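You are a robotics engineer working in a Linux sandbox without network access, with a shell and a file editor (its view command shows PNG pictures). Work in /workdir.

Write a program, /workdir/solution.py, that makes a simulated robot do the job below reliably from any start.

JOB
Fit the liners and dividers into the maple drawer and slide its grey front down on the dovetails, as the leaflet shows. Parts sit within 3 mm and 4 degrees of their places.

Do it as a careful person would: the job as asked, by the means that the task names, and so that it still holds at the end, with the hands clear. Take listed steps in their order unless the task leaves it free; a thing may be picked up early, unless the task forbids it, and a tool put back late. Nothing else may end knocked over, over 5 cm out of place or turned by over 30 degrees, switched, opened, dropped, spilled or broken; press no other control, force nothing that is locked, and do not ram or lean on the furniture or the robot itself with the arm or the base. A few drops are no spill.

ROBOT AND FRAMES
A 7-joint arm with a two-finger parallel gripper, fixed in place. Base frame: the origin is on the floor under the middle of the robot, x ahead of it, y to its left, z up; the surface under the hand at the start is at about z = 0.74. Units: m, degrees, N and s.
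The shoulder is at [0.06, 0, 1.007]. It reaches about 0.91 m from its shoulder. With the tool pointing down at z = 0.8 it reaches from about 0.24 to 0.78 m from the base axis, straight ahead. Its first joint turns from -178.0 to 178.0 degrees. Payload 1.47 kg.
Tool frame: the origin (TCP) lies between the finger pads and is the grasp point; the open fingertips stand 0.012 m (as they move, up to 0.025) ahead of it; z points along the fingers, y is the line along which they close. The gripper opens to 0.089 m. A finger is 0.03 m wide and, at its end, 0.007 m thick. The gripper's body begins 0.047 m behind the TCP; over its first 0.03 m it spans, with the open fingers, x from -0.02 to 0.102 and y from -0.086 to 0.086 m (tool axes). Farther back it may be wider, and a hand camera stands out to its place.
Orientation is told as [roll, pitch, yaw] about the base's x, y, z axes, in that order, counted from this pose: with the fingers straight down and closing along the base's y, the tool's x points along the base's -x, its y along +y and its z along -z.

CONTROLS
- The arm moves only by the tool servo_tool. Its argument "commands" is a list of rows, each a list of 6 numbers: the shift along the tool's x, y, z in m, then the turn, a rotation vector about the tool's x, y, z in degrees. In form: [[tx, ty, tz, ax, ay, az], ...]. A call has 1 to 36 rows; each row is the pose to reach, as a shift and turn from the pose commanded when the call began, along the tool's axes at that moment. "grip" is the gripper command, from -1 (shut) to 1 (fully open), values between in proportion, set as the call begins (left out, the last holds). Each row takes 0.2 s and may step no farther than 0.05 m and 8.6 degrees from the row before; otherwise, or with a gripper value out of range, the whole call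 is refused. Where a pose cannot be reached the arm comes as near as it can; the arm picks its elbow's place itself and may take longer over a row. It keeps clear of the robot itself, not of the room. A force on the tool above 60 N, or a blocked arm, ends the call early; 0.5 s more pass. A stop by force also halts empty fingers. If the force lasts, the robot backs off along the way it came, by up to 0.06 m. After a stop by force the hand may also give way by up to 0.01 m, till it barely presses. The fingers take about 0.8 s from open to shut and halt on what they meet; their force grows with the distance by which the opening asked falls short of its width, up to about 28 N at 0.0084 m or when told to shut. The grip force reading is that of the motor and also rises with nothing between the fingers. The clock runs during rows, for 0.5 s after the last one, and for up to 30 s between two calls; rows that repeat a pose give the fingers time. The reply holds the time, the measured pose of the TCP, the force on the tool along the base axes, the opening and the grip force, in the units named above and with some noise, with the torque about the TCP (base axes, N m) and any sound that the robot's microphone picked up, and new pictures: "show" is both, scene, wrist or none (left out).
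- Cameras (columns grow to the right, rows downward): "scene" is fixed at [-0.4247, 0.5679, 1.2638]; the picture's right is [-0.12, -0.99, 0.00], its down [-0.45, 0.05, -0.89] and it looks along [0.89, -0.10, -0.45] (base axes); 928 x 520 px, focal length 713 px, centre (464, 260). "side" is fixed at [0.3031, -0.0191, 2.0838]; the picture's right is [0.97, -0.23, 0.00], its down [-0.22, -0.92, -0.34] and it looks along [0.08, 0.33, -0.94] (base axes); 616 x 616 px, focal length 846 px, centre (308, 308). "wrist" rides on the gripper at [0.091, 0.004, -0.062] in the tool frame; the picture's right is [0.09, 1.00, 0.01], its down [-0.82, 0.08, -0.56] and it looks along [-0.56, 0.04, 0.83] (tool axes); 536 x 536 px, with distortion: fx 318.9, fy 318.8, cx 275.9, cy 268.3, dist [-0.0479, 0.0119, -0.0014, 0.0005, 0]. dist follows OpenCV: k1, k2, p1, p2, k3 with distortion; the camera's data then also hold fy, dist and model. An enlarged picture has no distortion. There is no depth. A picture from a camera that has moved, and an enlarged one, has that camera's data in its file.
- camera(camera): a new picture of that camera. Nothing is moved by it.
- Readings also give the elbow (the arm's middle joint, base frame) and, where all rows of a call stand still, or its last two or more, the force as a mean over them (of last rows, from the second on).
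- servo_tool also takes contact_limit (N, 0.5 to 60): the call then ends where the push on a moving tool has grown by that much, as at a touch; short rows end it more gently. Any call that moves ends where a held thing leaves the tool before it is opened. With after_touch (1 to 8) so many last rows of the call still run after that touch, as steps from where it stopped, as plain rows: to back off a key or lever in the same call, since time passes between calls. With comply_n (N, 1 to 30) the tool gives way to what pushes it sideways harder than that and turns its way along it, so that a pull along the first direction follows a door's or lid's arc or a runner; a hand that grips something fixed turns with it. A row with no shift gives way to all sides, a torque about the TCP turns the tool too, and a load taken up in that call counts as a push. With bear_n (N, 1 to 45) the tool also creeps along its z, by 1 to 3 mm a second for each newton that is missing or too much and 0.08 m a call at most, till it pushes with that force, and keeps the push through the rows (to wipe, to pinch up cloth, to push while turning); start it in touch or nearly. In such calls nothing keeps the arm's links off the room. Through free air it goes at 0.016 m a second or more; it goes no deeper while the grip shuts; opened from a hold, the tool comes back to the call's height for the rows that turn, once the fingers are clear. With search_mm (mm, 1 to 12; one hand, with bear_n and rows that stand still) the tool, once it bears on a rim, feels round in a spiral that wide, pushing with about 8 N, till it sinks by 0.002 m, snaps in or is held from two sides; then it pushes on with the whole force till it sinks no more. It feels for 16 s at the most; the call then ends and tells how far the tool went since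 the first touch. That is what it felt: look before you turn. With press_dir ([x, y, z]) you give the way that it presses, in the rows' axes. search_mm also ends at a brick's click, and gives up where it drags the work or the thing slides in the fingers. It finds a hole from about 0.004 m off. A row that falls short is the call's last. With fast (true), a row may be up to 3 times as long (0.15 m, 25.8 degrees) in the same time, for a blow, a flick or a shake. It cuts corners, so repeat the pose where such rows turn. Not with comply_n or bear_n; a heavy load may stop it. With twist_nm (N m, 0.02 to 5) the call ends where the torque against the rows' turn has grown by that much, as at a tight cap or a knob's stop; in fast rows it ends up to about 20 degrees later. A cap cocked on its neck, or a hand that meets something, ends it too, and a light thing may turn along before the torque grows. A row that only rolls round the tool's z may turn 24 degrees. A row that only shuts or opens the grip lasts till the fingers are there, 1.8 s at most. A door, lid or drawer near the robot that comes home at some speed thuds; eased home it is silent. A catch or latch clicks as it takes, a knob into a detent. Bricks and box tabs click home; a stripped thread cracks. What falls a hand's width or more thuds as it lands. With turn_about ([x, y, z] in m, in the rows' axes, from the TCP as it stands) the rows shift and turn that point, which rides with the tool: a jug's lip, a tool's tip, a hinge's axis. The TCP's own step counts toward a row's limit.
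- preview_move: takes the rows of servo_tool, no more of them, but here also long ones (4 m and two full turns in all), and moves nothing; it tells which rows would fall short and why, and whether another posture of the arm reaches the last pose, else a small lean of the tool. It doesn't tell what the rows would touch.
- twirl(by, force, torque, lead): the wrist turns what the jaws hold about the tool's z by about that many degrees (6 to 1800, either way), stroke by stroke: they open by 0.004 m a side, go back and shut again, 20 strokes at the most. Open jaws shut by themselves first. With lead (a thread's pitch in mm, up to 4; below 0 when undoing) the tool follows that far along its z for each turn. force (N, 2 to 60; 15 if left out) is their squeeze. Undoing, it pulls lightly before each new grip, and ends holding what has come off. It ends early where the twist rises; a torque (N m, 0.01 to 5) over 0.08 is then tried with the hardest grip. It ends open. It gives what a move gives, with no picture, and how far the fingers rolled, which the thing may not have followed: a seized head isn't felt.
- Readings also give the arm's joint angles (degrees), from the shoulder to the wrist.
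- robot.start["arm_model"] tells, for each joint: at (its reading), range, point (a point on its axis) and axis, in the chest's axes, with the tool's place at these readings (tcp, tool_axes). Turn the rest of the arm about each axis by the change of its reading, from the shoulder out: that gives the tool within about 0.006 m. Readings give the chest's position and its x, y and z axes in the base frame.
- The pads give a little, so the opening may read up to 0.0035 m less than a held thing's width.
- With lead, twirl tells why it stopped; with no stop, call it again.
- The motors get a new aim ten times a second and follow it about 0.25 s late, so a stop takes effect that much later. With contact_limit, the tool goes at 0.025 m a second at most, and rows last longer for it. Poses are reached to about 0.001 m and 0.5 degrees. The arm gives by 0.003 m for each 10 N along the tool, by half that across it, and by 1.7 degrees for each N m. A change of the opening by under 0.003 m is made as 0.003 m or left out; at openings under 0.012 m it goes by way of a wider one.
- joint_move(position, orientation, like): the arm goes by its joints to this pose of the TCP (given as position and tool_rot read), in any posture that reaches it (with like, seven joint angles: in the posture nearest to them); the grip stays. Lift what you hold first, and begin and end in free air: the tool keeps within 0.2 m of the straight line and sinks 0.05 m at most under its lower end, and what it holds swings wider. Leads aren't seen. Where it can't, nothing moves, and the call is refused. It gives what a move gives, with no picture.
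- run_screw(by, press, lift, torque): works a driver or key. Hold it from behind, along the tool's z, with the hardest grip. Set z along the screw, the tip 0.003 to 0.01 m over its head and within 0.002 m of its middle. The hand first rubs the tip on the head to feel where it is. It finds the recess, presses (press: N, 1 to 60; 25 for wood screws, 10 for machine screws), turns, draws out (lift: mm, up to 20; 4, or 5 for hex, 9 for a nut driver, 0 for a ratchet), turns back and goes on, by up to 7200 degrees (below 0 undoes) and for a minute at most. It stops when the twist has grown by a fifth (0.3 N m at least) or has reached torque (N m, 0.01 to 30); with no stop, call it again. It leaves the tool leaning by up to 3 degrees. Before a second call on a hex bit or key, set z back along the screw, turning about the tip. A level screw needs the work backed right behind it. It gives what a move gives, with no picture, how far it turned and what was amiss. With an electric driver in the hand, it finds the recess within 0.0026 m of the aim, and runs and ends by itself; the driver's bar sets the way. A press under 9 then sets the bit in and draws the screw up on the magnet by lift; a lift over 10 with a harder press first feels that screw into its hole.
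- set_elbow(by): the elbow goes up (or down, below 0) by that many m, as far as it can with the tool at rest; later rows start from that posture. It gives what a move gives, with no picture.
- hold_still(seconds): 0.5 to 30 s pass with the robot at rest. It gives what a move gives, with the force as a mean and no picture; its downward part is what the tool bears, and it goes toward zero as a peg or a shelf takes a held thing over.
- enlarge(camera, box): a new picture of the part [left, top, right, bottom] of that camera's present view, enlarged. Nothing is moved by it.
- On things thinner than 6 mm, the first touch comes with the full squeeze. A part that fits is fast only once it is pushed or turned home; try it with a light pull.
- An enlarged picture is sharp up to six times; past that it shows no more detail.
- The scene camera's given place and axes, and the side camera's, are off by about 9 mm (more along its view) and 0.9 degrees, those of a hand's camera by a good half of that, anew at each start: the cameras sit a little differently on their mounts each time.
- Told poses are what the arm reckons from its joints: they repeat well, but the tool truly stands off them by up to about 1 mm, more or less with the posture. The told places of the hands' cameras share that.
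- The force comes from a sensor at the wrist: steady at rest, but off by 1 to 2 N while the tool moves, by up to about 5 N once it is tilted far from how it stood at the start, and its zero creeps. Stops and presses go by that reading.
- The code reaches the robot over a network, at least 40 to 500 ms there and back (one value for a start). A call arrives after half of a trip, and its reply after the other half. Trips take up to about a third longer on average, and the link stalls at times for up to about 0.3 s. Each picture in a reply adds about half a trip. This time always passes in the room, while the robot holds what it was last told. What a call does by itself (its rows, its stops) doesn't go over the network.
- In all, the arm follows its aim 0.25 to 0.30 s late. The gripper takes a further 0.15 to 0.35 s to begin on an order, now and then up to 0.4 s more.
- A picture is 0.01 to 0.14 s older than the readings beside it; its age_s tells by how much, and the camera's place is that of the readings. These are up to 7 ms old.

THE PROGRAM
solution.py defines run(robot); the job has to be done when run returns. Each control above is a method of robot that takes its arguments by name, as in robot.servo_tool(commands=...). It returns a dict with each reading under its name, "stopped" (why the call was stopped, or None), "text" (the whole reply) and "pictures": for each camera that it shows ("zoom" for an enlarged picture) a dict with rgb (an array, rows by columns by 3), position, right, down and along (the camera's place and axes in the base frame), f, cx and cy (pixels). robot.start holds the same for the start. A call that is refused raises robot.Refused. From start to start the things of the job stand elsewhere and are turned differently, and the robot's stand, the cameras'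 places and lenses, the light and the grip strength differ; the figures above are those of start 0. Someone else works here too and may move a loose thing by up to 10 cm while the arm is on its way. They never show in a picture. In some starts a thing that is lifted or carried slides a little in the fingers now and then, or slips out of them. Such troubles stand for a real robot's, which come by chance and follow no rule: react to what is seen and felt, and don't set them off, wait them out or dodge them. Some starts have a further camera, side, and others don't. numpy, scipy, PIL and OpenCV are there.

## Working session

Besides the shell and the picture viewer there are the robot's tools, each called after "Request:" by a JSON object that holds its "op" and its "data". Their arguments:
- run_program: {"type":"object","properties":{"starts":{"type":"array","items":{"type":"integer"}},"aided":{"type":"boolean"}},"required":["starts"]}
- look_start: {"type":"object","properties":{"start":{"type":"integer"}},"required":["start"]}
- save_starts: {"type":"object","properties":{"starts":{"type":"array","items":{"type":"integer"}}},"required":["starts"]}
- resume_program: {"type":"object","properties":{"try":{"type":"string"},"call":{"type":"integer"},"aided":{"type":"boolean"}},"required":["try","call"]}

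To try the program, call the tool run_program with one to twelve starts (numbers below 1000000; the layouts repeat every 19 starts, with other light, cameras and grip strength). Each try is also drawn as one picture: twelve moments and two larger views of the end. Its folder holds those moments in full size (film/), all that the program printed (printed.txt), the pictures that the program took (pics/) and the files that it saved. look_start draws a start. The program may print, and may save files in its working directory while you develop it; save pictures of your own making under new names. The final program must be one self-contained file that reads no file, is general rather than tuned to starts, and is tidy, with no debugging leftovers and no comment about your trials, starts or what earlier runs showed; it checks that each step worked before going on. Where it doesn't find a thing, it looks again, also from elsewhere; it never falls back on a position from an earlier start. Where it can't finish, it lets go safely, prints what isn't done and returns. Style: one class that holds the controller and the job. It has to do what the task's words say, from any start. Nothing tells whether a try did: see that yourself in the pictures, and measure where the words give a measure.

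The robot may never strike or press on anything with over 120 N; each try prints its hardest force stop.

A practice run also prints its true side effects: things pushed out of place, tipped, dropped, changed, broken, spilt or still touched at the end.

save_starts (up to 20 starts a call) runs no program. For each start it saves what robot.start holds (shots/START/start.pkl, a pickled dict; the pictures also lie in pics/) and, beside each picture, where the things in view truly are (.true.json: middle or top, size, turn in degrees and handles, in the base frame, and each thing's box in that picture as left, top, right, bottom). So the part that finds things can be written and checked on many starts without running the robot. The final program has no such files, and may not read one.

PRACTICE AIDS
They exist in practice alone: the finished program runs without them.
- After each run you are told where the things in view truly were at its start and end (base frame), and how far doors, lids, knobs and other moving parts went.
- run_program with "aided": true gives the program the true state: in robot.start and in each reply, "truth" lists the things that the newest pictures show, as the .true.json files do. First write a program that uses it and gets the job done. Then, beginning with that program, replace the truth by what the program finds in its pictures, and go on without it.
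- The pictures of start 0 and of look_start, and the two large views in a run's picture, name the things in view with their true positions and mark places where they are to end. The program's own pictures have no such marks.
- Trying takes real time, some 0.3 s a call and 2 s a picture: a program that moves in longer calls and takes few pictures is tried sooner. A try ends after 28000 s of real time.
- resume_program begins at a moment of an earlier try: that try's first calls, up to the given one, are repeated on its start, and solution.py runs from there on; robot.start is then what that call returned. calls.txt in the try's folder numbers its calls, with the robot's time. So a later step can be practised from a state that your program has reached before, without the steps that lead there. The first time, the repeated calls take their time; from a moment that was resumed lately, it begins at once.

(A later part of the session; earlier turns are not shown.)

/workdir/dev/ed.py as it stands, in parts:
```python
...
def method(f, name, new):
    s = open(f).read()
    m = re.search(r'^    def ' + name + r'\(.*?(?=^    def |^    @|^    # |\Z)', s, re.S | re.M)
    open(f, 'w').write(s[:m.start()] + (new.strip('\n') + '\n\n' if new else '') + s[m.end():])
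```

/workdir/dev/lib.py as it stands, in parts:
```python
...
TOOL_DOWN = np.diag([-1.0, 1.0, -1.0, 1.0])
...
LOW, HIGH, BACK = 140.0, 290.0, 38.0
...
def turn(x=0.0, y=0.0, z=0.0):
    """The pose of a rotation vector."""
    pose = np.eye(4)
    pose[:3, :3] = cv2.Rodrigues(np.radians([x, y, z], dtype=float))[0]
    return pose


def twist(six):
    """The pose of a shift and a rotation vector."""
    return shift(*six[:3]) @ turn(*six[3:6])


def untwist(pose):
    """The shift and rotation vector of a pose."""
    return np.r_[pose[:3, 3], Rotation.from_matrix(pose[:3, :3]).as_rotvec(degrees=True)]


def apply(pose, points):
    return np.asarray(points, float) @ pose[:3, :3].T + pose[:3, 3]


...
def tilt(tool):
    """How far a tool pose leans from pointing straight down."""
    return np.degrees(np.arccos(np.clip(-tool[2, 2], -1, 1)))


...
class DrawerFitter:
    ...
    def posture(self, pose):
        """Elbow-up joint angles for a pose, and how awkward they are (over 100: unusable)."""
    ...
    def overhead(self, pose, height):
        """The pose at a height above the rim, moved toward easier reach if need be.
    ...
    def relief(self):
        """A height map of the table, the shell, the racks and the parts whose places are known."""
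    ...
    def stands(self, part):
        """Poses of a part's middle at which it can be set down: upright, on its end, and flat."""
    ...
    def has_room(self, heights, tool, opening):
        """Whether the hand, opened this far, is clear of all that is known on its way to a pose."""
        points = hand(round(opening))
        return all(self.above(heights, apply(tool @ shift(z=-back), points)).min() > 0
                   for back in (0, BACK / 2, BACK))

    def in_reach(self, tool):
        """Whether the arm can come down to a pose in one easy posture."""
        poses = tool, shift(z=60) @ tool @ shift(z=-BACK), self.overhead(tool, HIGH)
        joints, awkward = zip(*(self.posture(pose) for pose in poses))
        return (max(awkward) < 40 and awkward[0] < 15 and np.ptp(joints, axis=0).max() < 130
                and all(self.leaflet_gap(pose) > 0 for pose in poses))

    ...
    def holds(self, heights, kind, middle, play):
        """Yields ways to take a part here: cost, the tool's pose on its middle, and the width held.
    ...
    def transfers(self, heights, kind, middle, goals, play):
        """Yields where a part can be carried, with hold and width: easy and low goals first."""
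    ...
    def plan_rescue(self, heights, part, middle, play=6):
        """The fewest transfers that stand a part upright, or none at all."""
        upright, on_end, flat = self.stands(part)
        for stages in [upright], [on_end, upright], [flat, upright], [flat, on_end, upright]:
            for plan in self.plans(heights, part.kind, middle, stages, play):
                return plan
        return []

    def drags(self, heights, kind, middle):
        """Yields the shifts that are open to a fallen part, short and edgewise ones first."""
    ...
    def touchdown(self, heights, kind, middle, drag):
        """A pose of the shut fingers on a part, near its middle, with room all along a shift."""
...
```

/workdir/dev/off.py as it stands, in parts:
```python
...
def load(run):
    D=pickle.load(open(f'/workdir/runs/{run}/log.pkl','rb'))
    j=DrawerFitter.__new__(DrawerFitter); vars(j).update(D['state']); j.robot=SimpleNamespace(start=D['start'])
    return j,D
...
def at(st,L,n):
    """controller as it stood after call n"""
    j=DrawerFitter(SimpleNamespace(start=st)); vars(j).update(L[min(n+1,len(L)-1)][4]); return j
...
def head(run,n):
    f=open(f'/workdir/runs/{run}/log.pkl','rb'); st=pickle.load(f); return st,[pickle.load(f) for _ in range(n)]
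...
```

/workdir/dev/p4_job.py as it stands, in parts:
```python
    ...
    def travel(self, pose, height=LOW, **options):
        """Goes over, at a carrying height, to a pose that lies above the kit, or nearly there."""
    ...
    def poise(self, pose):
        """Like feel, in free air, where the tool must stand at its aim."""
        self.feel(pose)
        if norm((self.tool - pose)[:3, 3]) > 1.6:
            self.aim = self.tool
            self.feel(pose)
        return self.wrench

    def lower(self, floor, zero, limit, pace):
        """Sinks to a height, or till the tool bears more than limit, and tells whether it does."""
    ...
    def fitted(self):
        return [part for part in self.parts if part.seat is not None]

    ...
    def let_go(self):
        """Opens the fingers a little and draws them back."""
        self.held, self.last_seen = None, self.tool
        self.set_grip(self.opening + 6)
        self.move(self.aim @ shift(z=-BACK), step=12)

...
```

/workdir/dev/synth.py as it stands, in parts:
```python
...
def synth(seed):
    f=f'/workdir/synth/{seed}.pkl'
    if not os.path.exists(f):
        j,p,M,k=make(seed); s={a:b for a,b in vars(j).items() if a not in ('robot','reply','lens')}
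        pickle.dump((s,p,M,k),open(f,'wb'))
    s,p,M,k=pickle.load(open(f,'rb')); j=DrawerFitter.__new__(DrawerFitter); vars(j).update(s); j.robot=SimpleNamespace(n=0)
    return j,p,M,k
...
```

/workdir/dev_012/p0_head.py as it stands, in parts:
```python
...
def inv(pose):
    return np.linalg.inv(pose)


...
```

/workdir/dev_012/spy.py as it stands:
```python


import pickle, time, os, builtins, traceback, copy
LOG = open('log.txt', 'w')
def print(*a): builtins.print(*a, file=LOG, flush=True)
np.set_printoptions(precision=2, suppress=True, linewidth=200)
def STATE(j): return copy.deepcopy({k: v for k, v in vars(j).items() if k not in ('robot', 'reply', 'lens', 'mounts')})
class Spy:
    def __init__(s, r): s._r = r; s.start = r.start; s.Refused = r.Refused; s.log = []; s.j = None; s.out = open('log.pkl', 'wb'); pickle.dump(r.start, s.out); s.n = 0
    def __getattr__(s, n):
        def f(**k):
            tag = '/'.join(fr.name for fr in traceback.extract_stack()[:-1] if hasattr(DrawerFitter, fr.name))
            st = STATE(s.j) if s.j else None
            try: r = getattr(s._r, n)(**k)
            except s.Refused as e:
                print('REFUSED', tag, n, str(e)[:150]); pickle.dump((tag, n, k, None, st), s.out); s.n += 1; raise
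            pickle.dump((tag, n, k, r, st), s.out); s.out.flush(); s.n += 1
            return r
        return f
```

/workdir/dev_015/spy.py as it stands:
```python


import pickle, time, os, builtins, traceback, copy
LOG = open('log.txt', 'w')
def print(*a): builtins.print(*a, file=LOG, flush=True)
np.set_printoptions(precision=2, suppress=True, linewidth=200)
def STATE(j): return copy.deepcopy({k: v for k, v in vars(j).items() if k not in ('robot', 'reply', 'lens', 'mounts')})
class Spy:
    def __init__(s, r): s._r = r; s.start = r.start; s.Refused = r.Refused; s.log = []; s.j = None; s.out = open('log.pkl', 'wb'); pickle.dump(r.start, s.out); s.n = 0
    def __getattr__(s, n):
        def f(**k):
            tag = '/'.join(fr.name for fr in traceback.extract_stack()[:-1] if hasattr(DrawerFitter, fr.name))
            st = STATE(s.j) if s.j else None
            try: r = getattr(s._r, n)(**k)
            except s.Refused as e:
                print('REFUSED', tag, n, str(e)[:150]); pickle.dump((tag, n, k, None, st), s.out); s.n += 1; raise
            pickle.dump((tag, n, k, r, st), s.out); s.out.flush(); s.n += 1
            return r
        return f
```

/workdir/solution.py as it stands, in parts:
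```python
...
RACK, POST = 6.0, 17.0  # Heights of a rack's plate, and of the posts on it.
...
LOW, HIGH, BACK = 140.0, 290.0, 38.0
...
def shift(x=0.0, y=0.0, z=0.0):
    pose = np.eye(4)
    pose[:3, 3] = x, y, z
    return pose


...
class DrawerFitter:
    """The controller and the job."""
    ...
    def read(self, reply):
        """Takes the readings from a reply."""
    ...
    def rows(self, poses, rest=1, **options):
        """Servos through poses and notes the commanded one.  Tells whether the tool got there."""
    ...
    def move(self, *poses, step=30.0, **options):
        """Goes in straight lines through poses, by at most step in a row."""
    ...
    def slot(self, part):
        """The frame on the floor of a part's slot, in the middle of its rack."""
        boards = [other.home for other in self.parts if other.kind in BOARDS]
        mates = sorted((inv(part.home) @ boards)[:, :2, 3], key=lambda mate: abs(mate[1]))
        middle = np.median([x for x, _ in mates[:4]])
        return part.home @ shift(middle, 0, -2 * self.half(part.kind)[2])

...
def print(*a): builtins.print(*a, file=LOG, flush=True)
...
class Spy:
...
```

View /tmp/m.png

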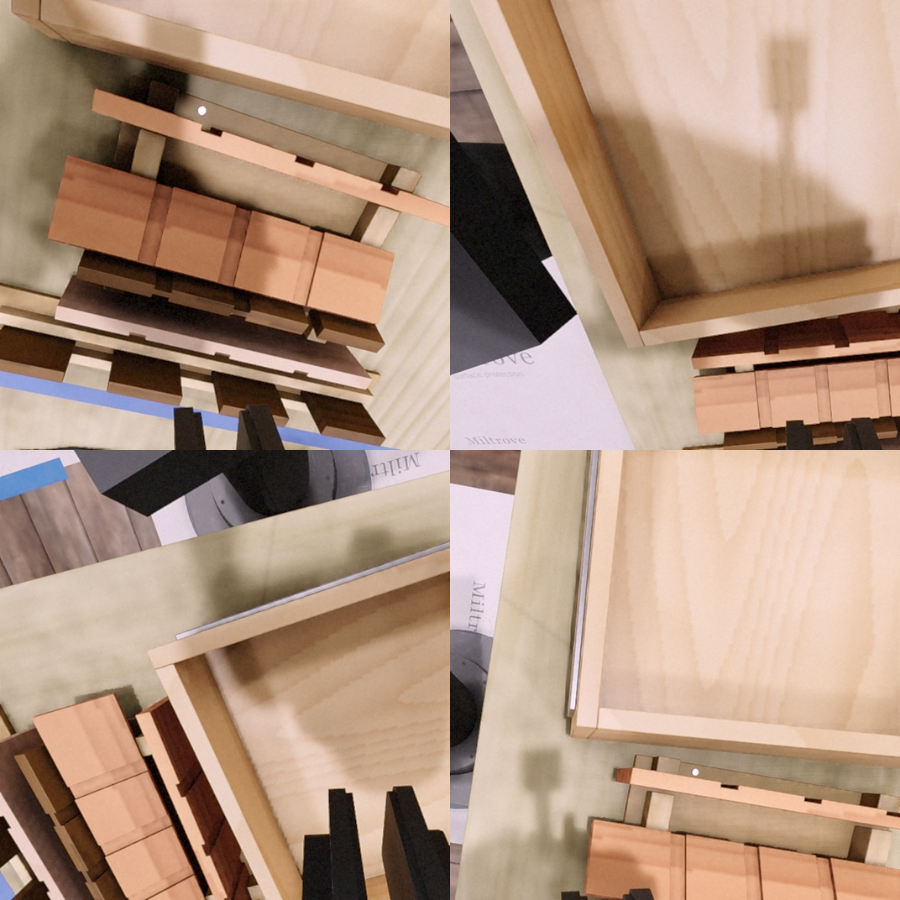

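```bash
cd /workdir/dev; ls tail*; cat build.sh; echo; cat tail_run.py; cat tail_res*.py 2>/dev/null | head -40; grep -n "class Spy" -A42 *.py | cut -d- -f3- | head -60
```

```text
tail_a.py
tail_b.py
tail_bridge.py
tail_collect.py
tail_drop.py
tail_run.py
#!/bin/bash
cd /workdir; cat dev/p[0-9]_*.py dev/spy.py dev/$1 > ${2:-solution.py}; cat dev/p[0-9]_*.py > dev/lib.py



def run(robot):
    spy = Spy(robot); j = spy.j = DrawerFitter(spy)
    j.run()
    print('END', spy.n, j.reply['time'], len(j.fitted()))
    builtins.print('END', spy.n, j.reply['time'], len(j.fitted()))
spy.py:8:class Spy:
    def __init__(s, r): s._r = r; s.start = r.start; s.Refused = r.Refused; s.log = []; s.j = None; s.out = open('log.pkl', 'wb'); pickle.dump(r.start, s.out); s.n = 0
    def __getattr__(s, n):
        def f(**k):
            tag = '/'.join(fr.name for fr in traceback.extract_stack()[:-1] if hasattr(DrawerFitter, fr.name))
            st = STATE(s.j) if s.j else None
            try: r = getattr(s._r, n)(**k)
            except s.Refused as e:
                print('REFUSED', tag, n, str(e)[:150]); pickle.dump((tag, n, k, None, st), s.out); s.n += 1; raise
            pickle.dump((tag, n, k, r, st), s.out); s.out.flush(); s.n += 1
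            return r
        return f

tail_collect.py:6:class Spy:
    def __init__(s, r): s._r = r; s.start = r.start; s.Refused = r.Refused; s.log = []; s.tag = ''
    def __getattr__(s, n):
        def f(**k):
            try: r = getattr(s._r, n)(**k)
            except s.Refused as e:
                s.log.append((s.tag, n, k, None)); raise
            s.log.append((s.tag, n, k, r)); return r
        return f
def run(robot):
    spy = Spy(robot); j = DrawerFitter(spy)
    try:
        j.move(shift(z=max(0, 1120 - j.aim[2, 3])) @ j.aim, grip=-0.9)
        spy.tag = 'over'; j.find_shell()
        spy.tag = 'cal'; j.calibrate()
        T = [t for t in robot.start['truth'] if 'liner' in t['name'] or 'long' in t['name']]
        a = np.degrees(np.angle(np.mean([np.exp(2j * np.radians(t['yaw'])) for t in T])) / 2)
        B = shift(*j.shell[:3, 3]) @ turn(z=a) @ shift(25, 0, -7.5)
        for side in (1, -1):
            spy.tag = 'rack%d' % side
            for x, y in ((-25, 200), (25, 255), (-25, 310), (25, 365)):
                if not j.go_to_see(apply(B, [x, side * y, 230]), apply(B @ shift(0, side * 270), lattice(150, 100))): print('REFUSED'); continue
                j.snap()
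                j.zoom(apply(B @ shift(0, side * 260), lattice(125, 100)))
    finally:
        pickle.dump(dict(start=robot.start, log=spy.log, state={k: v for k, v in vars(j).items() if k != 'robot'}), open('log.pkl', 'wb'))
```

```bash
cd /workdir/dev; grep -n "def set_down" -A10 p4_job.py; head -8 spy.py; cat ed.py; grep -n "" /workdir/runs/026_start6/calls.txt | sed -n '92,112p' | cut -c1-120
```

```text
237:    def set_down(self, pose, height=LOW):
238-        """Stands the held part at a pose, or on whatever it meets on the way down."""
239-        tool = pose @ inv(self.held)
240-        self.travel(shift(z=60) @ tool, height)
241-        self.lower(tool[2, 3] - 8, self.poise(self.aim), 3.5, 1.5)
242-        print(' set down', (self.tool - tool)[:3, 3])  # DBG
243-        self.let_go()
244-        self.move(shift(z=50) @ self.aim)
245-
246-    def put_back(self, part):
247-        """Stands the held part in its slot, or in another if the hand has no room there."""


import sys, pickle, time, os, builtins, traceback, copy
LOG = open('log.txt', 'w')
def print(*a): builtins.print(*a, file=LOG, flush=True)
np.set_printoptions(precision=2, suppress=True, linewidth=200)
def STATE(j): return copy.deepcopy({k: v for k, v in vars(j).items() if k not in ('robot', 'reply', 'lens', 'mounts') and not callable(v)})
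class Spy:
import re
def sub(f, a, b):
    s = open(f).read()
    if s.count(a) != 1: return print("FAILED", f, a[:60], s.count(a))
    open(f, 'w').write(s.replace(a, b))
def method(f, name, new):
    s = open(f).read()
    m = re.search(r'^    def ' + name + r'\(.*?(?=^    def |^    @|^    # |\Z)', s, re.S | re.M)
    open(f, 'w').write(s[:m.start()] + (new.strip('\n') + '\n\n' if new else '') + s[m.end():])
92:92 196.8 s enlarge
93:93 209.1 s servo_tool
94:94 211.4 s joint_move
95:95 214.2 s servo_tool
96:96 217.0 s servo_tool
97:97 218.4 s servo_tool
98:98 222.4 s servo_tool
99:99 224.6 s servo_tool
100:100 228.4 s servo_tool
101:101 231.0 s servo_tool
102:102 234.7 s joint_move
103:103 238.3 s joint_move
104:104 241.6 s servo_tool
105:105 242.9 s servo_tool
106:106 249.8 s servo_tool
107:107 251.1 s servo_tool
108:108 252.5 s servo_tool
109:109 253.9 s servo_tool
110:110 255.5 s servo_tool
111:111 257.3 s servo_tool
112:112 258.7 s servo_tool
```

```bash
cd /workdir/dev; cat > /tmp/e1.py <<'E'
from ed import *
method('p4_job.py','set_down','''
    def set_down(self, pose, height=LOW):
        """Stands the held part at a pose.  If it lands on a post, it feels aside for the slot."""
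        tool = pose @ inv(self.held)
        self.travel(shift(z=60) @ tool, height)
        zero = self.poise(self.aim)
        self.lower(tool[2, 3] - 8, zero, 3.5, 1.5)
        for aside in (2, -2, 4, -4, 6, -6, 0):
            up = self.tool[2, 3] - tool[2, 3]
            if abs(up - POST) > 6:
                break
            print(' on a post', round(up, 1), aside, self.wrench - zero)  # DBG
            beside = shift(*(aside * pose[:2, 1]), up + 3) @ tool
            self.rows(2 * [shift(z=4) @ self.aim] + [beside])
            self.lower(tool[2, 3] - 8, zero, 3.5, 1.5)
        print(' set down', (self.tool - tool)[:3, 3])  # DBG
        self.let_go()
        self.move(shift(z=50) @ self.aim)
''')
E
PYTHONPATH=. python3 /tmp/e1.py
cat > mkres.py <<'E'
"""mkres.py RUN CALL 'body' -> tail_res.py"""
from off import *
import base64,zlib
run,n,body=sys.argv[1],int(sys.argv[2]),sys.argv[3]
st,L=head(run,n+1); j=DrawerFitter(SimpleNamespace(start=st)); S=dict(L[n][4]); S['lens']=j.lens; S['mounts']=[S['mount']]*20
if hasattr(j.lens,'image'): j.lens.image=None
blob=base64.b64encode(zlib.compress(pickle.dumps(S))).decode()
open('tail_res.py','w').write(f'''

def run(robot):
    import base64, zlib
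    spy = Spy(robot); j = spy.j = DrawerFitter.__new__(DrawerFitter); j.robot = spy
    vars(j).update(pickle.loads(zlib.decompress(base64.b64decode({blob!r})))); j.read(robot.start)
'''+''.join('    '+l+'\n' for l in body.strip('\n').split('\n'))+"    builtins.print('END', spy.n, j.reply['time'], len(j.fitted()))\n")
E
python3 mkres.py 026_start6 92 "
part = [p for p in j.parts if p.astray][0]
def plan(heights, part, middle, play=6):
    up, end, flat = j.stands(part); high = [g for g in up if g[2, 3] > j.shell[2, 3]]
    return next(j.plans(heights, part.kind, middle, [end, high], play))
j.plan_rescue = plan
print(j.stand_up(part, j.bench @ twist([-21.66, 40.01, -40.4, 15.72, 121.76, 116.34])))
print(j.locate(part))
" && ./build.sh tail_res.py && wc -c ../solution.py
```

```text
102657 ../solution.py
```

Request:
{"op": "resume_program", "data": {"try": "026_start6", "call": 92, "aided": true}}

```text
start 6: the program ran to its end; ended at 333 s after 53 calls; force stops 0; side effects: none; picture: runs/027_start6/film.png
truly, at the start (base frame, m): open drawer shell middle [0.412, -0.026, 0.771], turned 174.0 degrees; grey drawer front middle [0.504, 0.334, 0.796], turned 169.0 degrees; side liner middle [0.469, 0.161, 0.77], turned -11.0 degrees; end liner middle [0.492, 0.275, 0.77], turned -11.0 degrees; side liner middle [0.484, 0.237, 0.77], turned 169.0 degrees; end liner middle [0.374, -0.311, 0.77], turned -11.0 degrees; long divider middle [0.397, -0.197, 0.77], turned -11.0 degrees; long divider middle [0.389, -0.235, 0.77], turned -11.0 degrees; long divider middle [0.382, -0.273, 0.77], turned -11.0 degrees; cross divider middle [0.477, 0.199, 0.77], turned 169.0 degrees; short divider middle [0.244, -0.334, 0.77], turned -11.0 degrees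; short divider middle [0.324, -0.35, 0.77], turned -11.0 degrees; short divider middle [0.405, -0.367, 0.77], turned -11.0 degrees; short divider middle [0.497, -0.385, 0.77], turned -13.0 degrees; black lead plug middle [0.325, -0.417, 0.745], turned -79.0 degrees; black lead plug middle [0.337, -0.507, 0.745], turned -99.0 degrees
truly, at the end (base frame, m): open drawer shell middle [0.412, -0.026, 0.771], turned 174.0 degrees; grey drawer front middle [0.504, 0.334, 0.796], turned 169.0 degrees; side liner middle [0.324, 0.064, 0.826], turned 39.0 degrees; end liner middle [0.492, 0.275, 0.77], turned -11.0 degrees; side liner middle [0.484, 0.237, 0.77], turned 169.0 degrees; end liner middle [0.374, -0.311, 0.77], turned -11.0 degrees; long divider middle [0.397, -0.197, 0.77], turned -11.0 degrees; long divider middle [0.389, -0.235, 0.77], turned -11.0 degrees; long divider middle [0.382, -0.273, 0.77], turned -11.0 degrees; cross divider middle [0.477, 0.199, 0.77], turned 169.0 degrees; short divider middle [0.244, -0.334, 0.77], turned -11.0 degrees; short divider middle [0.324, -0.35, 0.77], turned -11.0 degrees; short divider middle [0.405, -0.367, 0.77], turned -11.0 degrees; short divider middle [0.497, -0.385, 0.77], turned -13.0 degrees; drawer leaflet middle [0.679, -0.031, 0.872], turned -102.0 degrees
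END 53 332.5 0
```

```bash
cd /workdir; grep -v "^     z" runs/027_start6/log.txt | cut -c1-130
```

```text
 approach 15 36 48 short 0.0 [  -1.7   18.3   -2.2  126.3    5.    49.8 -160.4] call 6
 on a post 15.7 2 [ 0.04  0.54  3.52  0.01 -0.02  0.  ]
 on a post 15.8 -2 [-0.71 -0.13  3.13  0.01  0.03 -0.02]
 set down [0.91 1.53 0.53]
 approach 45 36 10 short 0.0 [-29.9  -0.4  51.7 143.3 -96.6  22.8 -57.4] call 33
 set down [ 0.47 -0.12  3.36]
True
 locate [  0.87   0.31   0.   179.79] 0.63 1.0
True
```

```bash
cd /workdir/dev; sed -n '90,92p' ../runs/026_start16/calls.txt; python3 mkres.py 026_start16 91 "
part = [p for p in j.parts if p.astray][0]
with suppress(RuntimeError):
    print(j.stand_up(part, j.bench @ twist([-15.42, -208.29, -24.14, -1.29, 87.71, -157.09])))
j.survey = lambda: None
j.run()
" && ./build.sh tail_res.py
```

```text
90 167.3 s servo_tool
91 167.6 s enlarge
92 178.6 s joint_move
```

Request:
{"op": "resume_program", "data": {"try": "026_start16", "call": 91, "aided": true}}

```text
start 16: the program ran to its end; ended at 955 s after 342 calls; force stops 0; side effects: none; picture: runs/028_start16/film.png
truly, at the start (base frame, m): open drawer shell middle [0.42, -0.03, 0.768], turned 171.0 degrees; grey drawer front middle [0.532, 0.336, 0.794], turned 167.0 degrees; side liner middle [0.408, -0.191, 0.767], turned -13.0 degrees; end liner middle [0.507, 0.196, 0.767], turned 167.0 degrees; side liner middle [0.398, -0.23, 0.767], turned -13.0 degrees; end liner middle [0.38, -0.307, 0.767], turned 167.0 degrees; long divider middle [0.509, 0.238, 0.767], turned -13.0 degrees; long divider middle [0.49, 0.161, 0.767], turned 167.0 degrees; long divider middle [0.389, -0.268, 0.767], turned -13.0 degrees; cross divider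 middle [0.518, 0.276, 0.767], turned 167.0 degrees; short divider middle [0.246, -0.326, 0.767], turned -13.0 degrees; short divider middle [0.328, -0.346, 0.767], turned -13.0 degrees; short divider middle [0.41, -0.365, 0.767], turned -13.0 degrees; short divider middle [0.492, -0.384, 0.767], turned -13.0 degrees; drawer leaflet middle [0.701, -0.051, 0.869], turned -103.0 degrees
truly, at the end (base frame, m): open drawer shell middle [0.42, -0.03, 0.768], turned 171.0 degrees; grey drawer front middle [0.532, 0.336, 0.794], turned 167.0 degrees; side liner middle [0.407, -0.19, 0.767], turned -13.0 degrees; end liner middle [0.507, 0.196, 0.767], turned 167.0 degrees; side liner middle [0.381, -0.242, 0.769], turned -13.0 degrees; end liner middle [0.38, -0.307, 0.767], turned 167.0 degrees; long divider middle [0.509, 0.238, 0.767], turned -13.0 degrees; long divider middle [0.49, 0.161, 0.767], turned 167.0 degrees; long divider middle [0.388, -0.272, 0.768], turned -13.0 degrees; cross divider middle [0.518, 0.276, 0.767], turned 167.0 degrees; short divider middle [0.246, -0.326, 0.767], turned -13.0 degrees; short divider middle [0.328, -0.346, 0.767], turned -13.0 degrees; short divider middle [0.41, -0.365, 0.767], turned -13.0 degrees; short divider middle [0.492, -0.384, 0.767], turned -13.0 degrees; drawer leaflet middle [0.701, -0.051, 0.869], turned -103.0 degrees
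END 342 954.8 0
```

```bash
cd /workdir; grep -v "^     z" runs/028_start16/log.txt | grep -v guess | cut -c1-130 | head -40
```

```text
False
 locate [-8.86 -1.69  0.   -0.8 ] 0.15 0.37
 examine 0.57 [ -15.3  -207.68  -24.07    1.52  -94.12  153.24] call 32
 examine 0.58 [ -16.81 -213.87  -20.91   -3.94  -85.73  157.87] call 44
 examine 0.52 [ -15.49 -216.07  -21.6    -1.07 -100.79  148.13] call 70
 examine 0.62 [ -15.4  -208.18  -24.55    1.47  -89.06  156.34] call 82
 examine 0.62 [ -16.71 -214.34  -21.67    4.23   84.39 -158.83] call 106
 examine 0.58 [  21.7  -163.32  -35.16   -0.    133.91  119.3 ] call 119
 examine 0.46 [  13.15 -296.62  -20.76   -4.25   -0.06   -0.38] call 143
 examine 0.6 [ -15.4  -208.12  -24.09    1.47  -89.68  155.97] call 155
 examine 0.46 [ 92.14   8.39 -43.14  63.24 -59.19 -70.79] call 191
 examine 0.5 [   7.95 -307.05  -25.21   22.24   -0.26   -0.2 ] call 228
 examine 0.52 [  43.57 -314.76  -21.89 -137.53    0.41   -0.01] call 253
 examine 0.52 [-62.01 396.3  -10.22 169.29   0.12  -1.2 ] call 278
 examine 0.47 [  86.71  400.79  -19.02   -2.19 -176.21   35.  ] call 317
 examine 0.5 [ 264.08  429.88  -25.69   -0.99 -178.91   -0.2 ] call 341
Traceback (most recent call last):
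  File "solution.py", line 1852, in run
    self.assemble()
    ~~~~~~~~~~~~~^^
  File "solution.py", line 1825, in assemble
    self.retrieve(part)
    ~~~~~~~~~~~~~^^^^^^
  File "solution.py", line 1757, in retrieve
    raise LookupError(f"the {part.kind} has fallen and could not be stood up again")
LookupError: the side liner has fallen and could not be stood up again

Stopped: the side liner has fallen and could not be stood up again.
Not fitted: side liner, side liner, end liner, end liner, long divider, long divider, long divider, cross divider, short divider, 
```

```bash
cd /workdir/dev; cat > /tmp/t.py <<'E'
from off import *
st,L=head('026_start16',93); j=at(st,L,91); j.robot.n=0
print(j.scale, j.shell[2,3], untwist(j.bench))
for t in L[90][3]['truth']:
    if 'liner' in t['name'] or 'long' in t['name']: print({k:v for k,v in t.items() if 'box' not in k}, apply(inv(j.bench),1000*np.array(t['centre'])))
for p in j.parts: print(p.kind,p.astray,untwist(inv(j.bench)@p.pose)[[0,1,2,5]])
E
PYTHONPATH=. python3 /tmp/t.py | cut -c1-330; cat synth.py | head -60
```

```text
"""Made-up resting poses of dropped parts, for testing the rescue planner offline."""
import sys,os,copy; sys.path.insert(0,'/workdir/dev')
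from off import *
import lib
lib.print=lambda *a: None
seen={}
for f in STATES: seen[int(f.split('start')[1])%19]=f
def settle(j,H,kind,pose,rng):
    h=j.half(kind); g=[np.linspace(-v,v,int(2*v/2.5)+2) for v in h]
    P=np.array([p for p in product(g[0],(-h[1],h[1]),g[2])]+[p for p in product(g[0],(0,),(-h[2],h[2]))]+[p for p in product((-h[0],h[0]),(0,),g[2])])
    def rest(p):
        q=apply(p,P); a=j.above(H,q)
        x,y,z=apply(inv(j.leaflet),q).T; a=np.where(np.abs(y)<210,np.minimum(a,z-x*265/134),a)
        k=a.argmin(); return shift(z=-a[k])@p,P[k]
    pose,c=rest(pose)
    for it in range(1500):
        s=rng.choice([0.3,1,3]); w=rng.normal(size=3)*s*np.array([2,50/h[0],50/h[0]])*(rng.random(3)<0.7); d=rng.normal(size=2)*s*0.5*(rng.random()<0.4)
        n,c2=rest(shift(*d)@pose@shift(*c)@turn(*w)@shift(*-c))
        if n[2,3]+0.25*norm(d)+0.02*abs(untwist(n@inv(pose))[5])<pose[2,3]: pose,c=n,c2
    return pose
def make(seed):
    rng=np.random.default_rng(seed)
    while True:
        j=state(seen[rng.choice(sorted(seen))])
        if j.leaflet is not None: break
    j.held=None; j.size=None; j.headroom=0
    for p in j.parts: p.seat=None; p.pose=p.home; p.astray=False
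    k=rng.integers(12)
    for step in STEPS[:k+1]:
        p,hold,pl=j.choose(step[0],j.planned_seat(step)); p.seat=p.planned=pl
    p.seat=None; p.astray=True; short=p.kind=='short divider'
    a=p.home[:3,3]; b=(j.shell@pl)[:3,3]; u=0 if rng.random()<0.6 else rng.random()
    yaw=heading(p.home[:3,0]); yaw+=u*wrap(heading((j.shell@pl)[:3,0])-yaw)+rng.normal()*(40 if short else 6)
    xy=a+(b-a)*u+np.r_[rng.normal(size=2)*(30 if short else 18),0]
    pose=shift(*xy)@turn(z=yaw)@turn(x=rng.uniform(-110,110))
    M=settle(j,j.relief(),p.kind,pose,rng)
    return j,p,M,k
def synth(seed):
    f=f'/workdir/synth/{seed}.pkl'
    if not os.path.exists(f):
        j,p,M,k=make(seed); s={a:b for a,b in vars(j).items() if a not in ('robot','reply','lens')}
        pickle.dump((s,p,M,k),open(f,'wb'))
    s,p,M,k=pickle.load(open(f,'rb')); j=DrawerFitter.__new__(DrawerFitter); vars(j).update(s); j.robot=SimpleNamespace(n=0)
    return j,p,M,k
def solve(j,p,M):
    H=cv2.dilate(j.relief(), np.ones((3, 3))) + 0.5
    def stop(*a,**k): raise StopIteration
    j.travel=stop
    n=len(j.plan_rescue(H,p,M))
    if n: return str(n)
    n=len(j.plan_rescue(H,p,M,-2))
    if n: return '%dt'%n
    try: j.nudge(H,p,M)
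    except StopIteration: return 'N'
    return 'FAIL'
if __name__=='__main__':
    os.makedirs('/workdir/synth',exist_ok=True)
    for seed in list(eval(sys.argv[1]))[int(sys.argv[2])::2]:
        j,p,M,k=synth(seed); t0=time.time(); r=solve(j,p,M)
        print('%03d'%seed,r,k,p.kind[:5],apply(inv(j.bench),M[:3,3]).round(),'flat%.0f'%np.degrees(np.arccos(abs(M[2,1]))),'r%.0f'%norm(M[:2,3]),'%.0fs'%(time.time()-t0),flush=True)Traceback (most recent call last):
  File "/tmp/t.py", line 1, in <module>
    from off import *
  File "/workdir/dev/off.py", line 3, in <module>
    from lib import *
  File "/workdir/dev/lib.py", line 16, in <module>
    import cv2
ModuleNotFoundError: No module named 'cv2'
```

```bash
cd /workdir/dev; cp /tmp/t.py t_.py; python3 t_.py | cut -c1-300
```

```text
1.0306900556988345 799.4322128719512 [443.11 -39.99 791.52   0.     0.   -12.95]
{'name': 'side liner', 'centre': [0.407, -0.19, 0.767], 'size': [0.221, 0.01, 0.05], 'yaw': -13.0, 'tilt': 0, 'foot_top_z': [0.742, 0.792]} [  -1.58 -154.28  -24.52]
{'name': 'end liner', 'centre': [0.507, 0.196, 0.767], 'size': [0.223, 0.01, 0.05], 'yaw': 167.0, 'tilt': 0, 'foot_top_z': [0.742, 0.792]} [  9.4  244.31 -24.52]
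{'name': 'side liner', 'centre': [0.381, -0.242, 0.769], 'size': [0.221, 0.01, 0.05], 'yaw': -13.0, 'tilt': 63, 'foot_top_z': [0.753, 0.784]} [ -15.27 -210.79  -22.52]
{'name': 'end liner', 'centre': [0.38, -0.307, 0.767], 'size': [0.223, 0.01, 0.05], 'yaw': 167.0, 'tilt': 0, 'foot_top_z': [0.742, 0.792]} [  -1.69 -274.36  -24.52]
{'name': 'long divider', 'centre': [0.509, 0.238, 0.767], 'size': [0.207, 0.01, 0.05], 'yaw': -13.0, 'tilt': 0, 'foot_top_z': [0.742, 0.792]} [  1.95 285.69 -24.52]
{'name': 'long divider', 'centre': [0.49, 0.161, 0.767], 'size': [0.207, 0.01, 0.05], 'yaw': 167.0, 'tilt': 0, 'foot_top_z': [0.742, 0.792]} [  0.68 206.39 -24.52]
{'name': 'long divider', 'centre': [0.388, -0.272, 0.768], 'size': [0.207, 0.01, 0.05], 'yaw': -13.0, 'tilt': 15, 'foot_top_z': [0.742, 0.793]} [  -1.73 -238.46  -23.52]
end liner False [  -2.12 -274.18    0.33  179.55]
end liner False [  8.47 244.41   0.35 179.47]
side liner True [  -1.49 -194.88    0.31   -0.47]
side liner False [  -1.17 -155.04    0.17   -0.58]
cross divider False [  1.13 325.04   0.47  -0.45]
long divider False [  0.41 206.02   0.21 179.64]
long divider False [  -1.71 -234.51    0.4    -0.43]
long divider False [  0.95 285.37   0.45  -0.42]
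short divider False [ 124.48 -324.63    0.47   -0.1 ]
short divider False [-128.31 -322.72    0.83   -0.5 ]
short divider False [  40.26 -324.11    0.45   -0.33]
short divider False [ -43.97 -323.46    0.75   -0.54]
front False [  1.73 372.18  54.67 179.57]
```

```bash
cd /workdir/dev; cat > t_.py <<'E'
from off import *
st,L=head('026_start16',93); j=at(st,L,91); j.robot.n=0
p=[p for p in j.parts if p.astray][0]
pickle.dump((dict((a,b) for a,b in vars(j).items() if a not in ('robot','reply','lens')),p,j.bench@twist([-15.4,-208.18,-24.55,1.47,-89.06,156.34]),0),open('/workdir/synth/900.pkl','wb'))
pickle.dump((dict((a,b) for a,b in vars(j).items() if a not in ('robot','reply','lens')),p,j.bench@twist([-16.71,-214.34,-21.67,4.23,84.39,-158.83]),0),open('/workdir/synth/901.pkl','wb'))
pickle.dump((dict((a,b) for a,b in vars(j).items() if a not in ('robot','reply','lens')),p,j.bench@shift(-15.3,-210.8,-22.5)@turn(x=63),0),open('/workdir/synth/902.pkl','wb'))
E
python3 t_.py; cat > t_.py <<'E'
from synth import *
for s in (900,901,902):
    j,p,M,k=synth(s); H=cv2.dilate(j.relief(), np.ones((3, 3))) + 0.5
    print(s,'flat',np.degrees(np.arccos(abs(M[2,1]))),'holds',len(list(j.holds(H,p.kind,M,6))),[len(x) for x in j.stands(p)])
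    for d in islice(j.drags(H,p.kind,M),8):
        t=j.touchdown(H,p.kind,M,d)
        print('  drag',(d@j.bench[:3,:3]).round(),t is not None,len(list(j.holds(H,p.kind,shift(*d)@M,6))),len(j.plan_rescue(H,p,shift(*d)@M)))
E
python3 t_.py
```

```text
900 flat 30.67103545925327 holds 0 [20, 8, 36]
  drag [20.  0.  0.] True 0 0
  drag [-20.  -0.   0.] True 0 0
  drag [-45.  -0.   0.] False 0 0
  drag [45.  0.  0.] True 3 0
  drag [ 14. -14.   0.] True 0 0
  drag [-14.  14.   0.] True 0 0
  drag [-14. -14.   0.] True 0 0
  drag [14. 14.  0.] True 0 0
901 flat 34.085372282405345 holds 0 [20, 8, 36]
  drag [-20.   0.   0.] True 0 0
  drag [-75.   2.   0.] False 0 0
902 flat 27.00000000000001 holds 0 [20, 8, 36]
  drag [20.  0.  0.] True 0 0
  drag [-20.   0.   0.] True 0 0
  drag [45.  0.  0.] True 3 0
  drag [-45.   0.   0.] False 0 0
  drag [14. 14.  0.] True 0 0
  drag [-14.  14.   0.] True 0 0
  drag [ 14. -14.   0.] True 2 0
  drag [75.  0.  0.] True 6 0
```

```bash
cd /workdir/dev; cat > t_.py <<'E'
from synth import *
j,p,M,k=synth(900); H=cv2.dilate(j.relief(), np.ones((3, 3))) + 0.5
for x in (-15,-35,-60,-90,-130):
    for r in (0,90,180,270):
        t=j.bench@shift(x,-208,5)@turn(z=r)@TOOL_DOWN
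        poses = t, shift(z=60) @ t @ shift(z=-BACK), j.overhead(t, HIGH)
        if r in (0,180): print(x,r,round(norm(t[:2,3])),j.in_reach(t),[round(j.posture(q)[1]) for q in poses],j.posture(t)[0].round())
print(j.arm['range'])
for d in (45,75):
    M2=shift(*(d*j.bench[:3,0]))@M; up,end,flat=j.stands(p)
    for c,h,w in j.holds(H,p.kind,M2,6):
        print(d,round(c),h[:3,3].round(),round(w),'tilt',round(tilt(M2@h)))
        for name,G in (('up',up),('end',end),('flat',flat)):
            R=[(tilt(g@h)<80, tilt(g@h)<80 and j.has_room(H,shift(z=-4)@g@h,w+8), tilt(g@h)<80 and j.in_reach(g@h)) for g in G]
            print('     ',name,np.sum(R,axis=0),np.all(R,axis=1).sum())
E
python3 t_.py
```

```text
-15 0 451 True [11, 9, 9] [-37.   5.   0. 143.   0.  32. 156.]
-15 180 451 True [1, 0, 0] [-37.   5.   0. 143.   0.  32. -24.]
-35 0 432 False [16, 9, 9] [-38.   2.   0. 147.   0.  31. 155.]
-35 180 432 True [7, 0, 0] [-38.   2.   0. 147.   0.  31. -25.]
-60 0 408 False [29, 13, 8] [-39.  -1.   0. 151.   0.  30. 153.]
-60 180 408 False [20, 5, 0] [-39.  -1.   0. 151.   0.  30. -27.]
-90 0 381 False [51, 25, 8] [-42.  -6.   0. 156.   0.  29. 151.]
-90 180 381 False [44, 18, 0] [-42.  -6.   0. 157.   0.  29. -29.]
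-130 0 344 False [93, 50, 7] [-45. -12.   0. 163.   0.  29. 147.]
-130 180 344 False [86, 43, 0] [-45. -12.   0. 163.   0.  29. -33.]
[[-175.  175.]
 [-116.  118.]
 [-175.  175.]
 [  -3.  181.]
 [-175.  175.]
 [ -95.  178.]
 [-175.  175.]]
45 29 [-116.  -13.    0.] 49 tilt 34
      up [0 0 0] 0
      end [4 4 3] 3
      flat [18  5  8] 1
45 21 [-103.  -13.    0.] 49 tilt 34
      up [0 0 0] 0
      end [4 4 3] 3
      flat [18  4  8] 0
45 28 [-111.  -13.    0.] 49 tilt 31
      up [0 0 0] 0
      end [0 0 0] 0
      flat [18  6  6] 2
75 28 [-111.  -10.    0.] 49 tilt 31
      up [0 0 0] 0
      end [0 0 0] 0
      flat [18  4  6] 0
75 20 [-98. -10.   0.] 49 tilt 31
      up [0 0 0] 0
      end [0 0 0] 0
      flat [18  4  6] 0
75 16 [-85. -10.   0.] 49 tilt 31
      up [0 0 0] 0
      end [0 0 0] 0
      flat [18  5  7] 1
75 13 [-72. -13.   0.] 49 tilt 31
      up [0 0 0] 0
      end [0 0 0] 0
      flat [18  0  6] 0
75 27 [-105.  -12.    0.] 49 tilt 33
      up [0 0 0] 0
      end [4 0 3] 0
      flat [18  4  5] 0
75 22 [-92. -19.   0.] 49 tilt 33
      up [0 0 0] 0
      end [4 0 3] 0
      flat [18  8  7] 2
```

```bash
cd /workdir/dev; ls ../runs/*/log.pkl | cut -d/ -f3 | tr '\n' ' '; cat > t_.py <<'E'
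from synth import *
j,p,M,k=synth(900); H=cv2.dilate(j.relief(), np.ones((3, 3))) + 0.5
up,end,flat=j.stands(p)
for g in end:
    hs=list(j.holds(H,p.kind,g,6)); T=list(j.transfers(H,p.kind,g,up,6))
    print(untwist(inv(j.bench)@g).round(),len(hs),len(T))
M2=shift(*(45*j.bench[:3,0]))@M
print(len(list(j.transfers(H,p.kind,M2,end,6))),len(j.plan_rescue(H,p,M2)))
for run in ('026_start16','026_start6','026_start14','026_start0'):
    f=open(f'/workdir/runs/{run}/log.pkl','rb'); pickle.load(f); R=[]
    while True:
        try: t,n,kw,r,s=pickle.load(f)
        except Exception: break
        if r and 'joint angles' in r: R.append((r['joint angles'][3],round(norm(r['position'][:2]),2),r['position'][2],r['joint angles'],t[-30:],'reach' in r['text']))
    print(run,max(R))
E
python3 t_.py
```

```text
012_start6 013_start22 025_start0 025_start1 025_start11 025_start14 025_start16 025_start3 025_start6 025_start8 026_start0 026_start1 026_start11 026_start14 026_start16 026_start3 026_start6 026_start8 027_start6 028_start16 [ -65. -194.   61.    0.   90.   -0.] 95 7
[ -65. -194.   61.   -0.  -90.   -0.] 94 7
[  62. -195.   61.    0.   90.   -0.] 176 8
[  62. -195.   61.   -0.  -90.   -0.] 176 8
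[  62. -195.   61. -127.    1.  127.] 176 8
[  62. -195.   61.  127.   -1.  127.] 176 8
[ -65. -194.   61. -127.    1.  127.] 93 7
[ -65. -194.   61.  127.   -1.  127.] 94 7
0 0
026_start16 (162.4, np.float64(0.23), 0.9279, [-13.8, -53.1, -0.4, 162.4, 1.8, 82.6, -170.5], '/examine/views/go_to_see/swing', False)
026_start6 (156.1, np.float64(0.4), 0.933, [-5.9, -32.9, 0.4, 156.1, 0.2, 44.7, -0.4], '/find_shell/circle_shell/swing', False)
026_start14 (143.3, np.float64(0.5), 0.9522, [34.6, -15.6, 1.3, 143.3, -21.1, 32.7, 45.3], 'ch_shell/views/go_to_see/swing', False)
026_start0 (134.8, np.float64(0.54), 0.9577, [55.0, -6.5, -1.4, 134.8, -5.6, 27.8, 10.7], 'ch_shell/views/go_to_see/swing', False)
```

```bash
cd /workdir/dev; cat > t_.py <<'E'
from off import *
import collections
for f in sorted(glob.glob('/workdir/runs/*/log.pkl')):
    run=f.split('/')[-2]; f=open(f,'rb'); st=pickle.load(f); R=[]; bad=[]
    if 'arm_model' not in st: continue
    try: j=DrawerFitter(SimpleNamespace(start=st))
    except Exception: continue
    while True:
        try: t,n,kw,r,s=pickle.load(f)
        except Exception: break
        if r and 'joint angles' in r:
            if r['position'][2]<0.86: R.append((round(r['joint angles'][3]),float(round(norm(r['position'][:2]),2)),round(r['joint angles'][2]),round(r['joint angles'][5])))
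            if 'out of reach' in r['text']: bad.append((t.split('/')[-3],np.round(r['joint angles']).astype(int).tolist()))
        elif r is None and n=='joint_move':
            P=shift(*(1000*np.array(kw['position']))); P[:3,:3]=Rotation.from_euler('xyz',kw['orientation'],degrees=True).as_matrix(); bad.append(('REF',np.round(kw['like']).astype(int).tolist()))
    print(run,max(R) if R else None,bad[:3])
E
python3 t_.py | cut -c1-260; cat ../runs/02[13]_*/log.txt | grep REFUSED | sed -E 's/.*joint_move //' | cut -c1-110 | sed -E 's/[0-9.]+/N/g' | sort | uniq -c | sort -rn | head -5
```

```text
012_start6 (132, 0.51, -2, 39) []
013_start22 (136, 0.49, -6, 38) []
025_start0 None []
025_start1 None []
025_start11 None []
025_start14 None []
025_start16 None []
025_start3 None []
025_start6 None []
025_start8 None []
026_start0 (108, 0.68, 2, 28) []
026_start1 (146, 0.43, 4, 38) []
026_start11 (154, 0.39, 4, 23) []
026_start14 (130, 0.53, -4, 48) []
026_start16 (143, 0.49, -2, 28) [('REF', [-28, -45, 0, 161, 6, 87, -166])]
026_start3 (142, 0.46, -3, 27) []
026_start6 (144, 0.47, 0, 29) []
026_start8 (146, 0.42, 2, 37) []cat: '../runs/02[13]_*/log.txt': No such file or directory
```

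```bash
cd /workdir/dev; python3 mkres.py 026_start16 91 "
b = heading(j.shell[:3, 3])
for roll, lx, ly in ((0, 0, 0), (90, 0, 0), (160, 0, 0), (0, 30, 0), (90, 30, 0), (0, 0, -20), (0, 45, 0)):
    for r in (460, 420, 390, 360, 330, 300):
        t = turn(z=b) @ shift(r, 0, j.shell[2, 3] + 55) @ turn(x=lx) @ turn(y=ly) @ turn(z=roll) @ TOOL_DOWN
        if j.posture(t)[1] > 199 and j.posture(t)[0][3] < 170: print(roll, lx, ly, r, 'skip', j.posture(t)[0].round()); continue
        if j.posture(shift(z=-80) @ t)[1] < 12: continue
        try: j.travel(t, HIGH, grip=-0.9); ok = round(norm((j.tool - t)[:3, 3]), 1)
        except RuntimeError: ok = 'FAIL'
        pv = robot.preview_move(commands=[(untwist(inv(j.aim) @ shift(z=-d) @ t) / [1000, 1000, 1000, 1, 1, 1]).tolist() for d in (20, 40, 60, 80)])['text']
        print(roll, lx, ly, r, 'awk', round(j.posture(t)[1]), round(j.posture(shift(z=-80) @ t)[1]), 'miss', ok, j.joints.round().astype(int), '|', pv[:110])
j.rise(HIGH)
" && ./build.sh tail_res.py
```

```text
(no output)
```

Request:
{"op": "resume_program", "data": {"try": "026_start16", "call": 91, "aided": true}}

```text
start 16: the program ran to its end; ended at 341 s after 105 calls; force stops 0; side effects: none; picture: runs/029_start16/film.png
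truly, at the start (base frame, m): open drawer shell middle [0.42, -0.03, 0.768], turned 171.0 degrees; grey drawer front middle [0.532, 0.336, 0.794], turned 167.0 degrees; side liner middle [0.408, -0.191, 0.767], turned -13.0 degrees; end liner middle [0.507, 0.196, 0.767], turned 167.0 degrees; side liner middle [0.398, -0.23, 0.767], turned -13.0 degrees; end liner middle [0.38, -0.307, 0.767], turned 167.0 degrees; long divider middle [0.509, 0.238, 0.767], turned -13.0 degrees; long divider middle [0.49, 0.161, 0.767], turned 167.0 degrees; long divider middle [0.389, -0.268, 0.767], turned -13.0 degrees; cross divider middle [0.518, 0.276, 0.767], turned 167.0 degrees; short divider middle [0.246, -0.326, 0.767], turned -13.0 degrees; short divider middle [0.328, -0.346, 0.767], turned -13.0 degrees; short divider middle [0.41, -0.365, 0.767], turned -13.0 degrees; short divider middle [0.492, -0.384, 0.767], turned -13.0 degrees; drawer leaflet middle [0.701, -0.051, 0.869], turned -103.0 degrees
truly, at the end (base frame, m): open drawer shell middle [0.42, -0.03, 0.768], turned 171.0 degrees; grey drawer front middle [0.532, 0.336, 0.794], turned 167.0 degrees; side liner middle [0.407, -0.19, 0.767], turned -13.0 degrees; end liner middle [0.507, 0.196, 0.767], turned 167.0 degrees; side liner middle [0.381, -0.242, 0.769], turned -13.0 degrees; end liner middle [0.38, -0.307, 0.767], turned 167.0 degrees; long divider middle [0.509, 0.238, 0.767], turned -13.0 degrees; long divider middle [0.49, 0.161, 0.767], turned 167.0 degrees; long divider middle [0.388, -0.272, 0.768], turned -13.0 degrees; cross divider middle [0.518, 0.276, 0.767], turned 167.0 degrees; short divider middle [0.246, -0.326, 0.767], turned -13.0 degrees; short divider middle [0.328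, -0.346, 0.767], turned -13.0 degrees; short divider middle [0.41, -0.365, 0.767], turned -13.0 degrees; short divider middle [0.492, -0.384, 0.767], turned -13.0 degrees; drawer leaflet middle [0.701, -0.051, 0.869], turned -103.0 degrees
END 79 341.1 0
```

```bash
cd /workdir; cut -c1-200 runs/029_start16/log.txt | sed -E 's/ +/ /g'
```

```text
0 0 0 460 skip [ -5. -3. 0. 141. 0. 42. 179.]
0 0 0 420 skip [ -5. -11. 0. 149. 0. 42. 179.]
0 0 0 390 skip [ -6. -17. 0. 154. 0. 42. 179.]
0 0 0 360 skip [ -6. -23. 0. 160. 0. 43. 179.]
0 0 0 330 skip [ -6. -31. 0. 165. 0. 46. 179.]
0 0 0 300 awk 362 411 miss 0.7 [-21 -41 18 170 15 51 168] | every row is in reach
90 0 0 420 awk 13 23 miss 0.6 [ -8 -10 3 149 1 42 88] | every row is in reach
90 0 0 390 awk 34 50 miss 0.1 [ -8 -16 2 154 1 42 88] | every row is in reach
90 0 0 360 awk 64 89 miss 0.6 [ -8 -23 2 160 2 44 88] | every row is in reach
90 0 0 330 awk 102 137 miss 0.8 [ -7 -31 2 165 1 46 88] | every row is in reach
90 0 0 300 awk 147 197 miss 0.2 [ -8 -39 2 170 2 49 88] | every row is in reach
160 0 0 420 awk 12 22 miss 0.9 [ -5 -11 -1 149 0 42 19] | every row is in reach
160 0 0 390 awk 33 50 miss 0.5 [ -5 -16 -1 154 0 42 19] | every row is in reach
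160 0 0 360 awk 63 88 miss 0.6 [ -5 -23 0 160 0 43 19] | every row is in reach
160 0 0 330 awk 101 137 miss 1.1 [ -6 -31 0 165 0 46 19] | every row is in reach
160 0 0 300 awk 147 196 miss 0.7 [ -6 -39 0 170 0 49 19] | every row is in reach
0 30 0 390 awk 18 19 miss 0.7 [-30 -9 9 149 36 56 138] | every row is in reach
0 30 0 360 awk 37 40 miss 0.7 [-22 -14 -2 154 34 56 138] | every row is in reach
0 30 0 330 awk 64 71 miss 1.0 [-17 -21 -8 160 30 57 139] | every row is in reach
0 30 0 300 awk 98 110 miss 0.9 [-15 -29 -14 165 25 57 142] | every row is in reach
90 30 0 390 awk 12 15 miss 0.8 [ -2 -10 -20 149 32 54 51] | every row is in reach
90 30 0 360 awk 32 37 miss 0.6 [ -2 -16 -21 155 29 54 52] | every row is in reach
90 30 0 330 awk 59 67 miss 0.3 [ -1 -23 -25 160 23 54 55] | every row is in reach
90 30 0 300 awk 93 107 miss 1.0 [ -3 -31 -27 165 17 55 58] | every row is in reach
0 0 -20 460 skip [ -5. -12. 0. 158. 1. 13. 178.]
0 0 -20 420 skip [ -5. -20. 0. 166. 1. 14. 178.]
0 0 -20 390 awk 375 533 miss 0.7 [-22 -29 24 171 30 19 159] | every row is in reach
0 0 -20 360 awk 435 608 miss 1.0 [-19 -38 23 176 31 23 159] | every row is in reach
0 0 -20 330 awk 504 678 miss 4.0 [-17 -52 21 181 30 32 160] | would fall short: row 1, 2, 3, 4 (row 1: the arm would meet the robot's body; short by 0.024 m and 0.0 degrees
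0 0 -20 300 awk 582 737 miss FAIL [-20 -58 20 178 28 40 161] | would fall short: row 1, 2, 3, 4 (row 1: the arm would meet the robot's body; short by 0.043 m and 0.0 degrees
0 45 0 360 awk 17 15 miss 0.4 [-25 -5 -8 149 42 67 125] | every row is in reach
0 45 0 330 awk 34 32 miss 0.5 [-19 -11 -16 154 39 67 125] | every row is in reach
0 45 0 300 awk 58 57 miss 0.4 [-16 -17 -23 159 34 67 126] | every row is in reach
```

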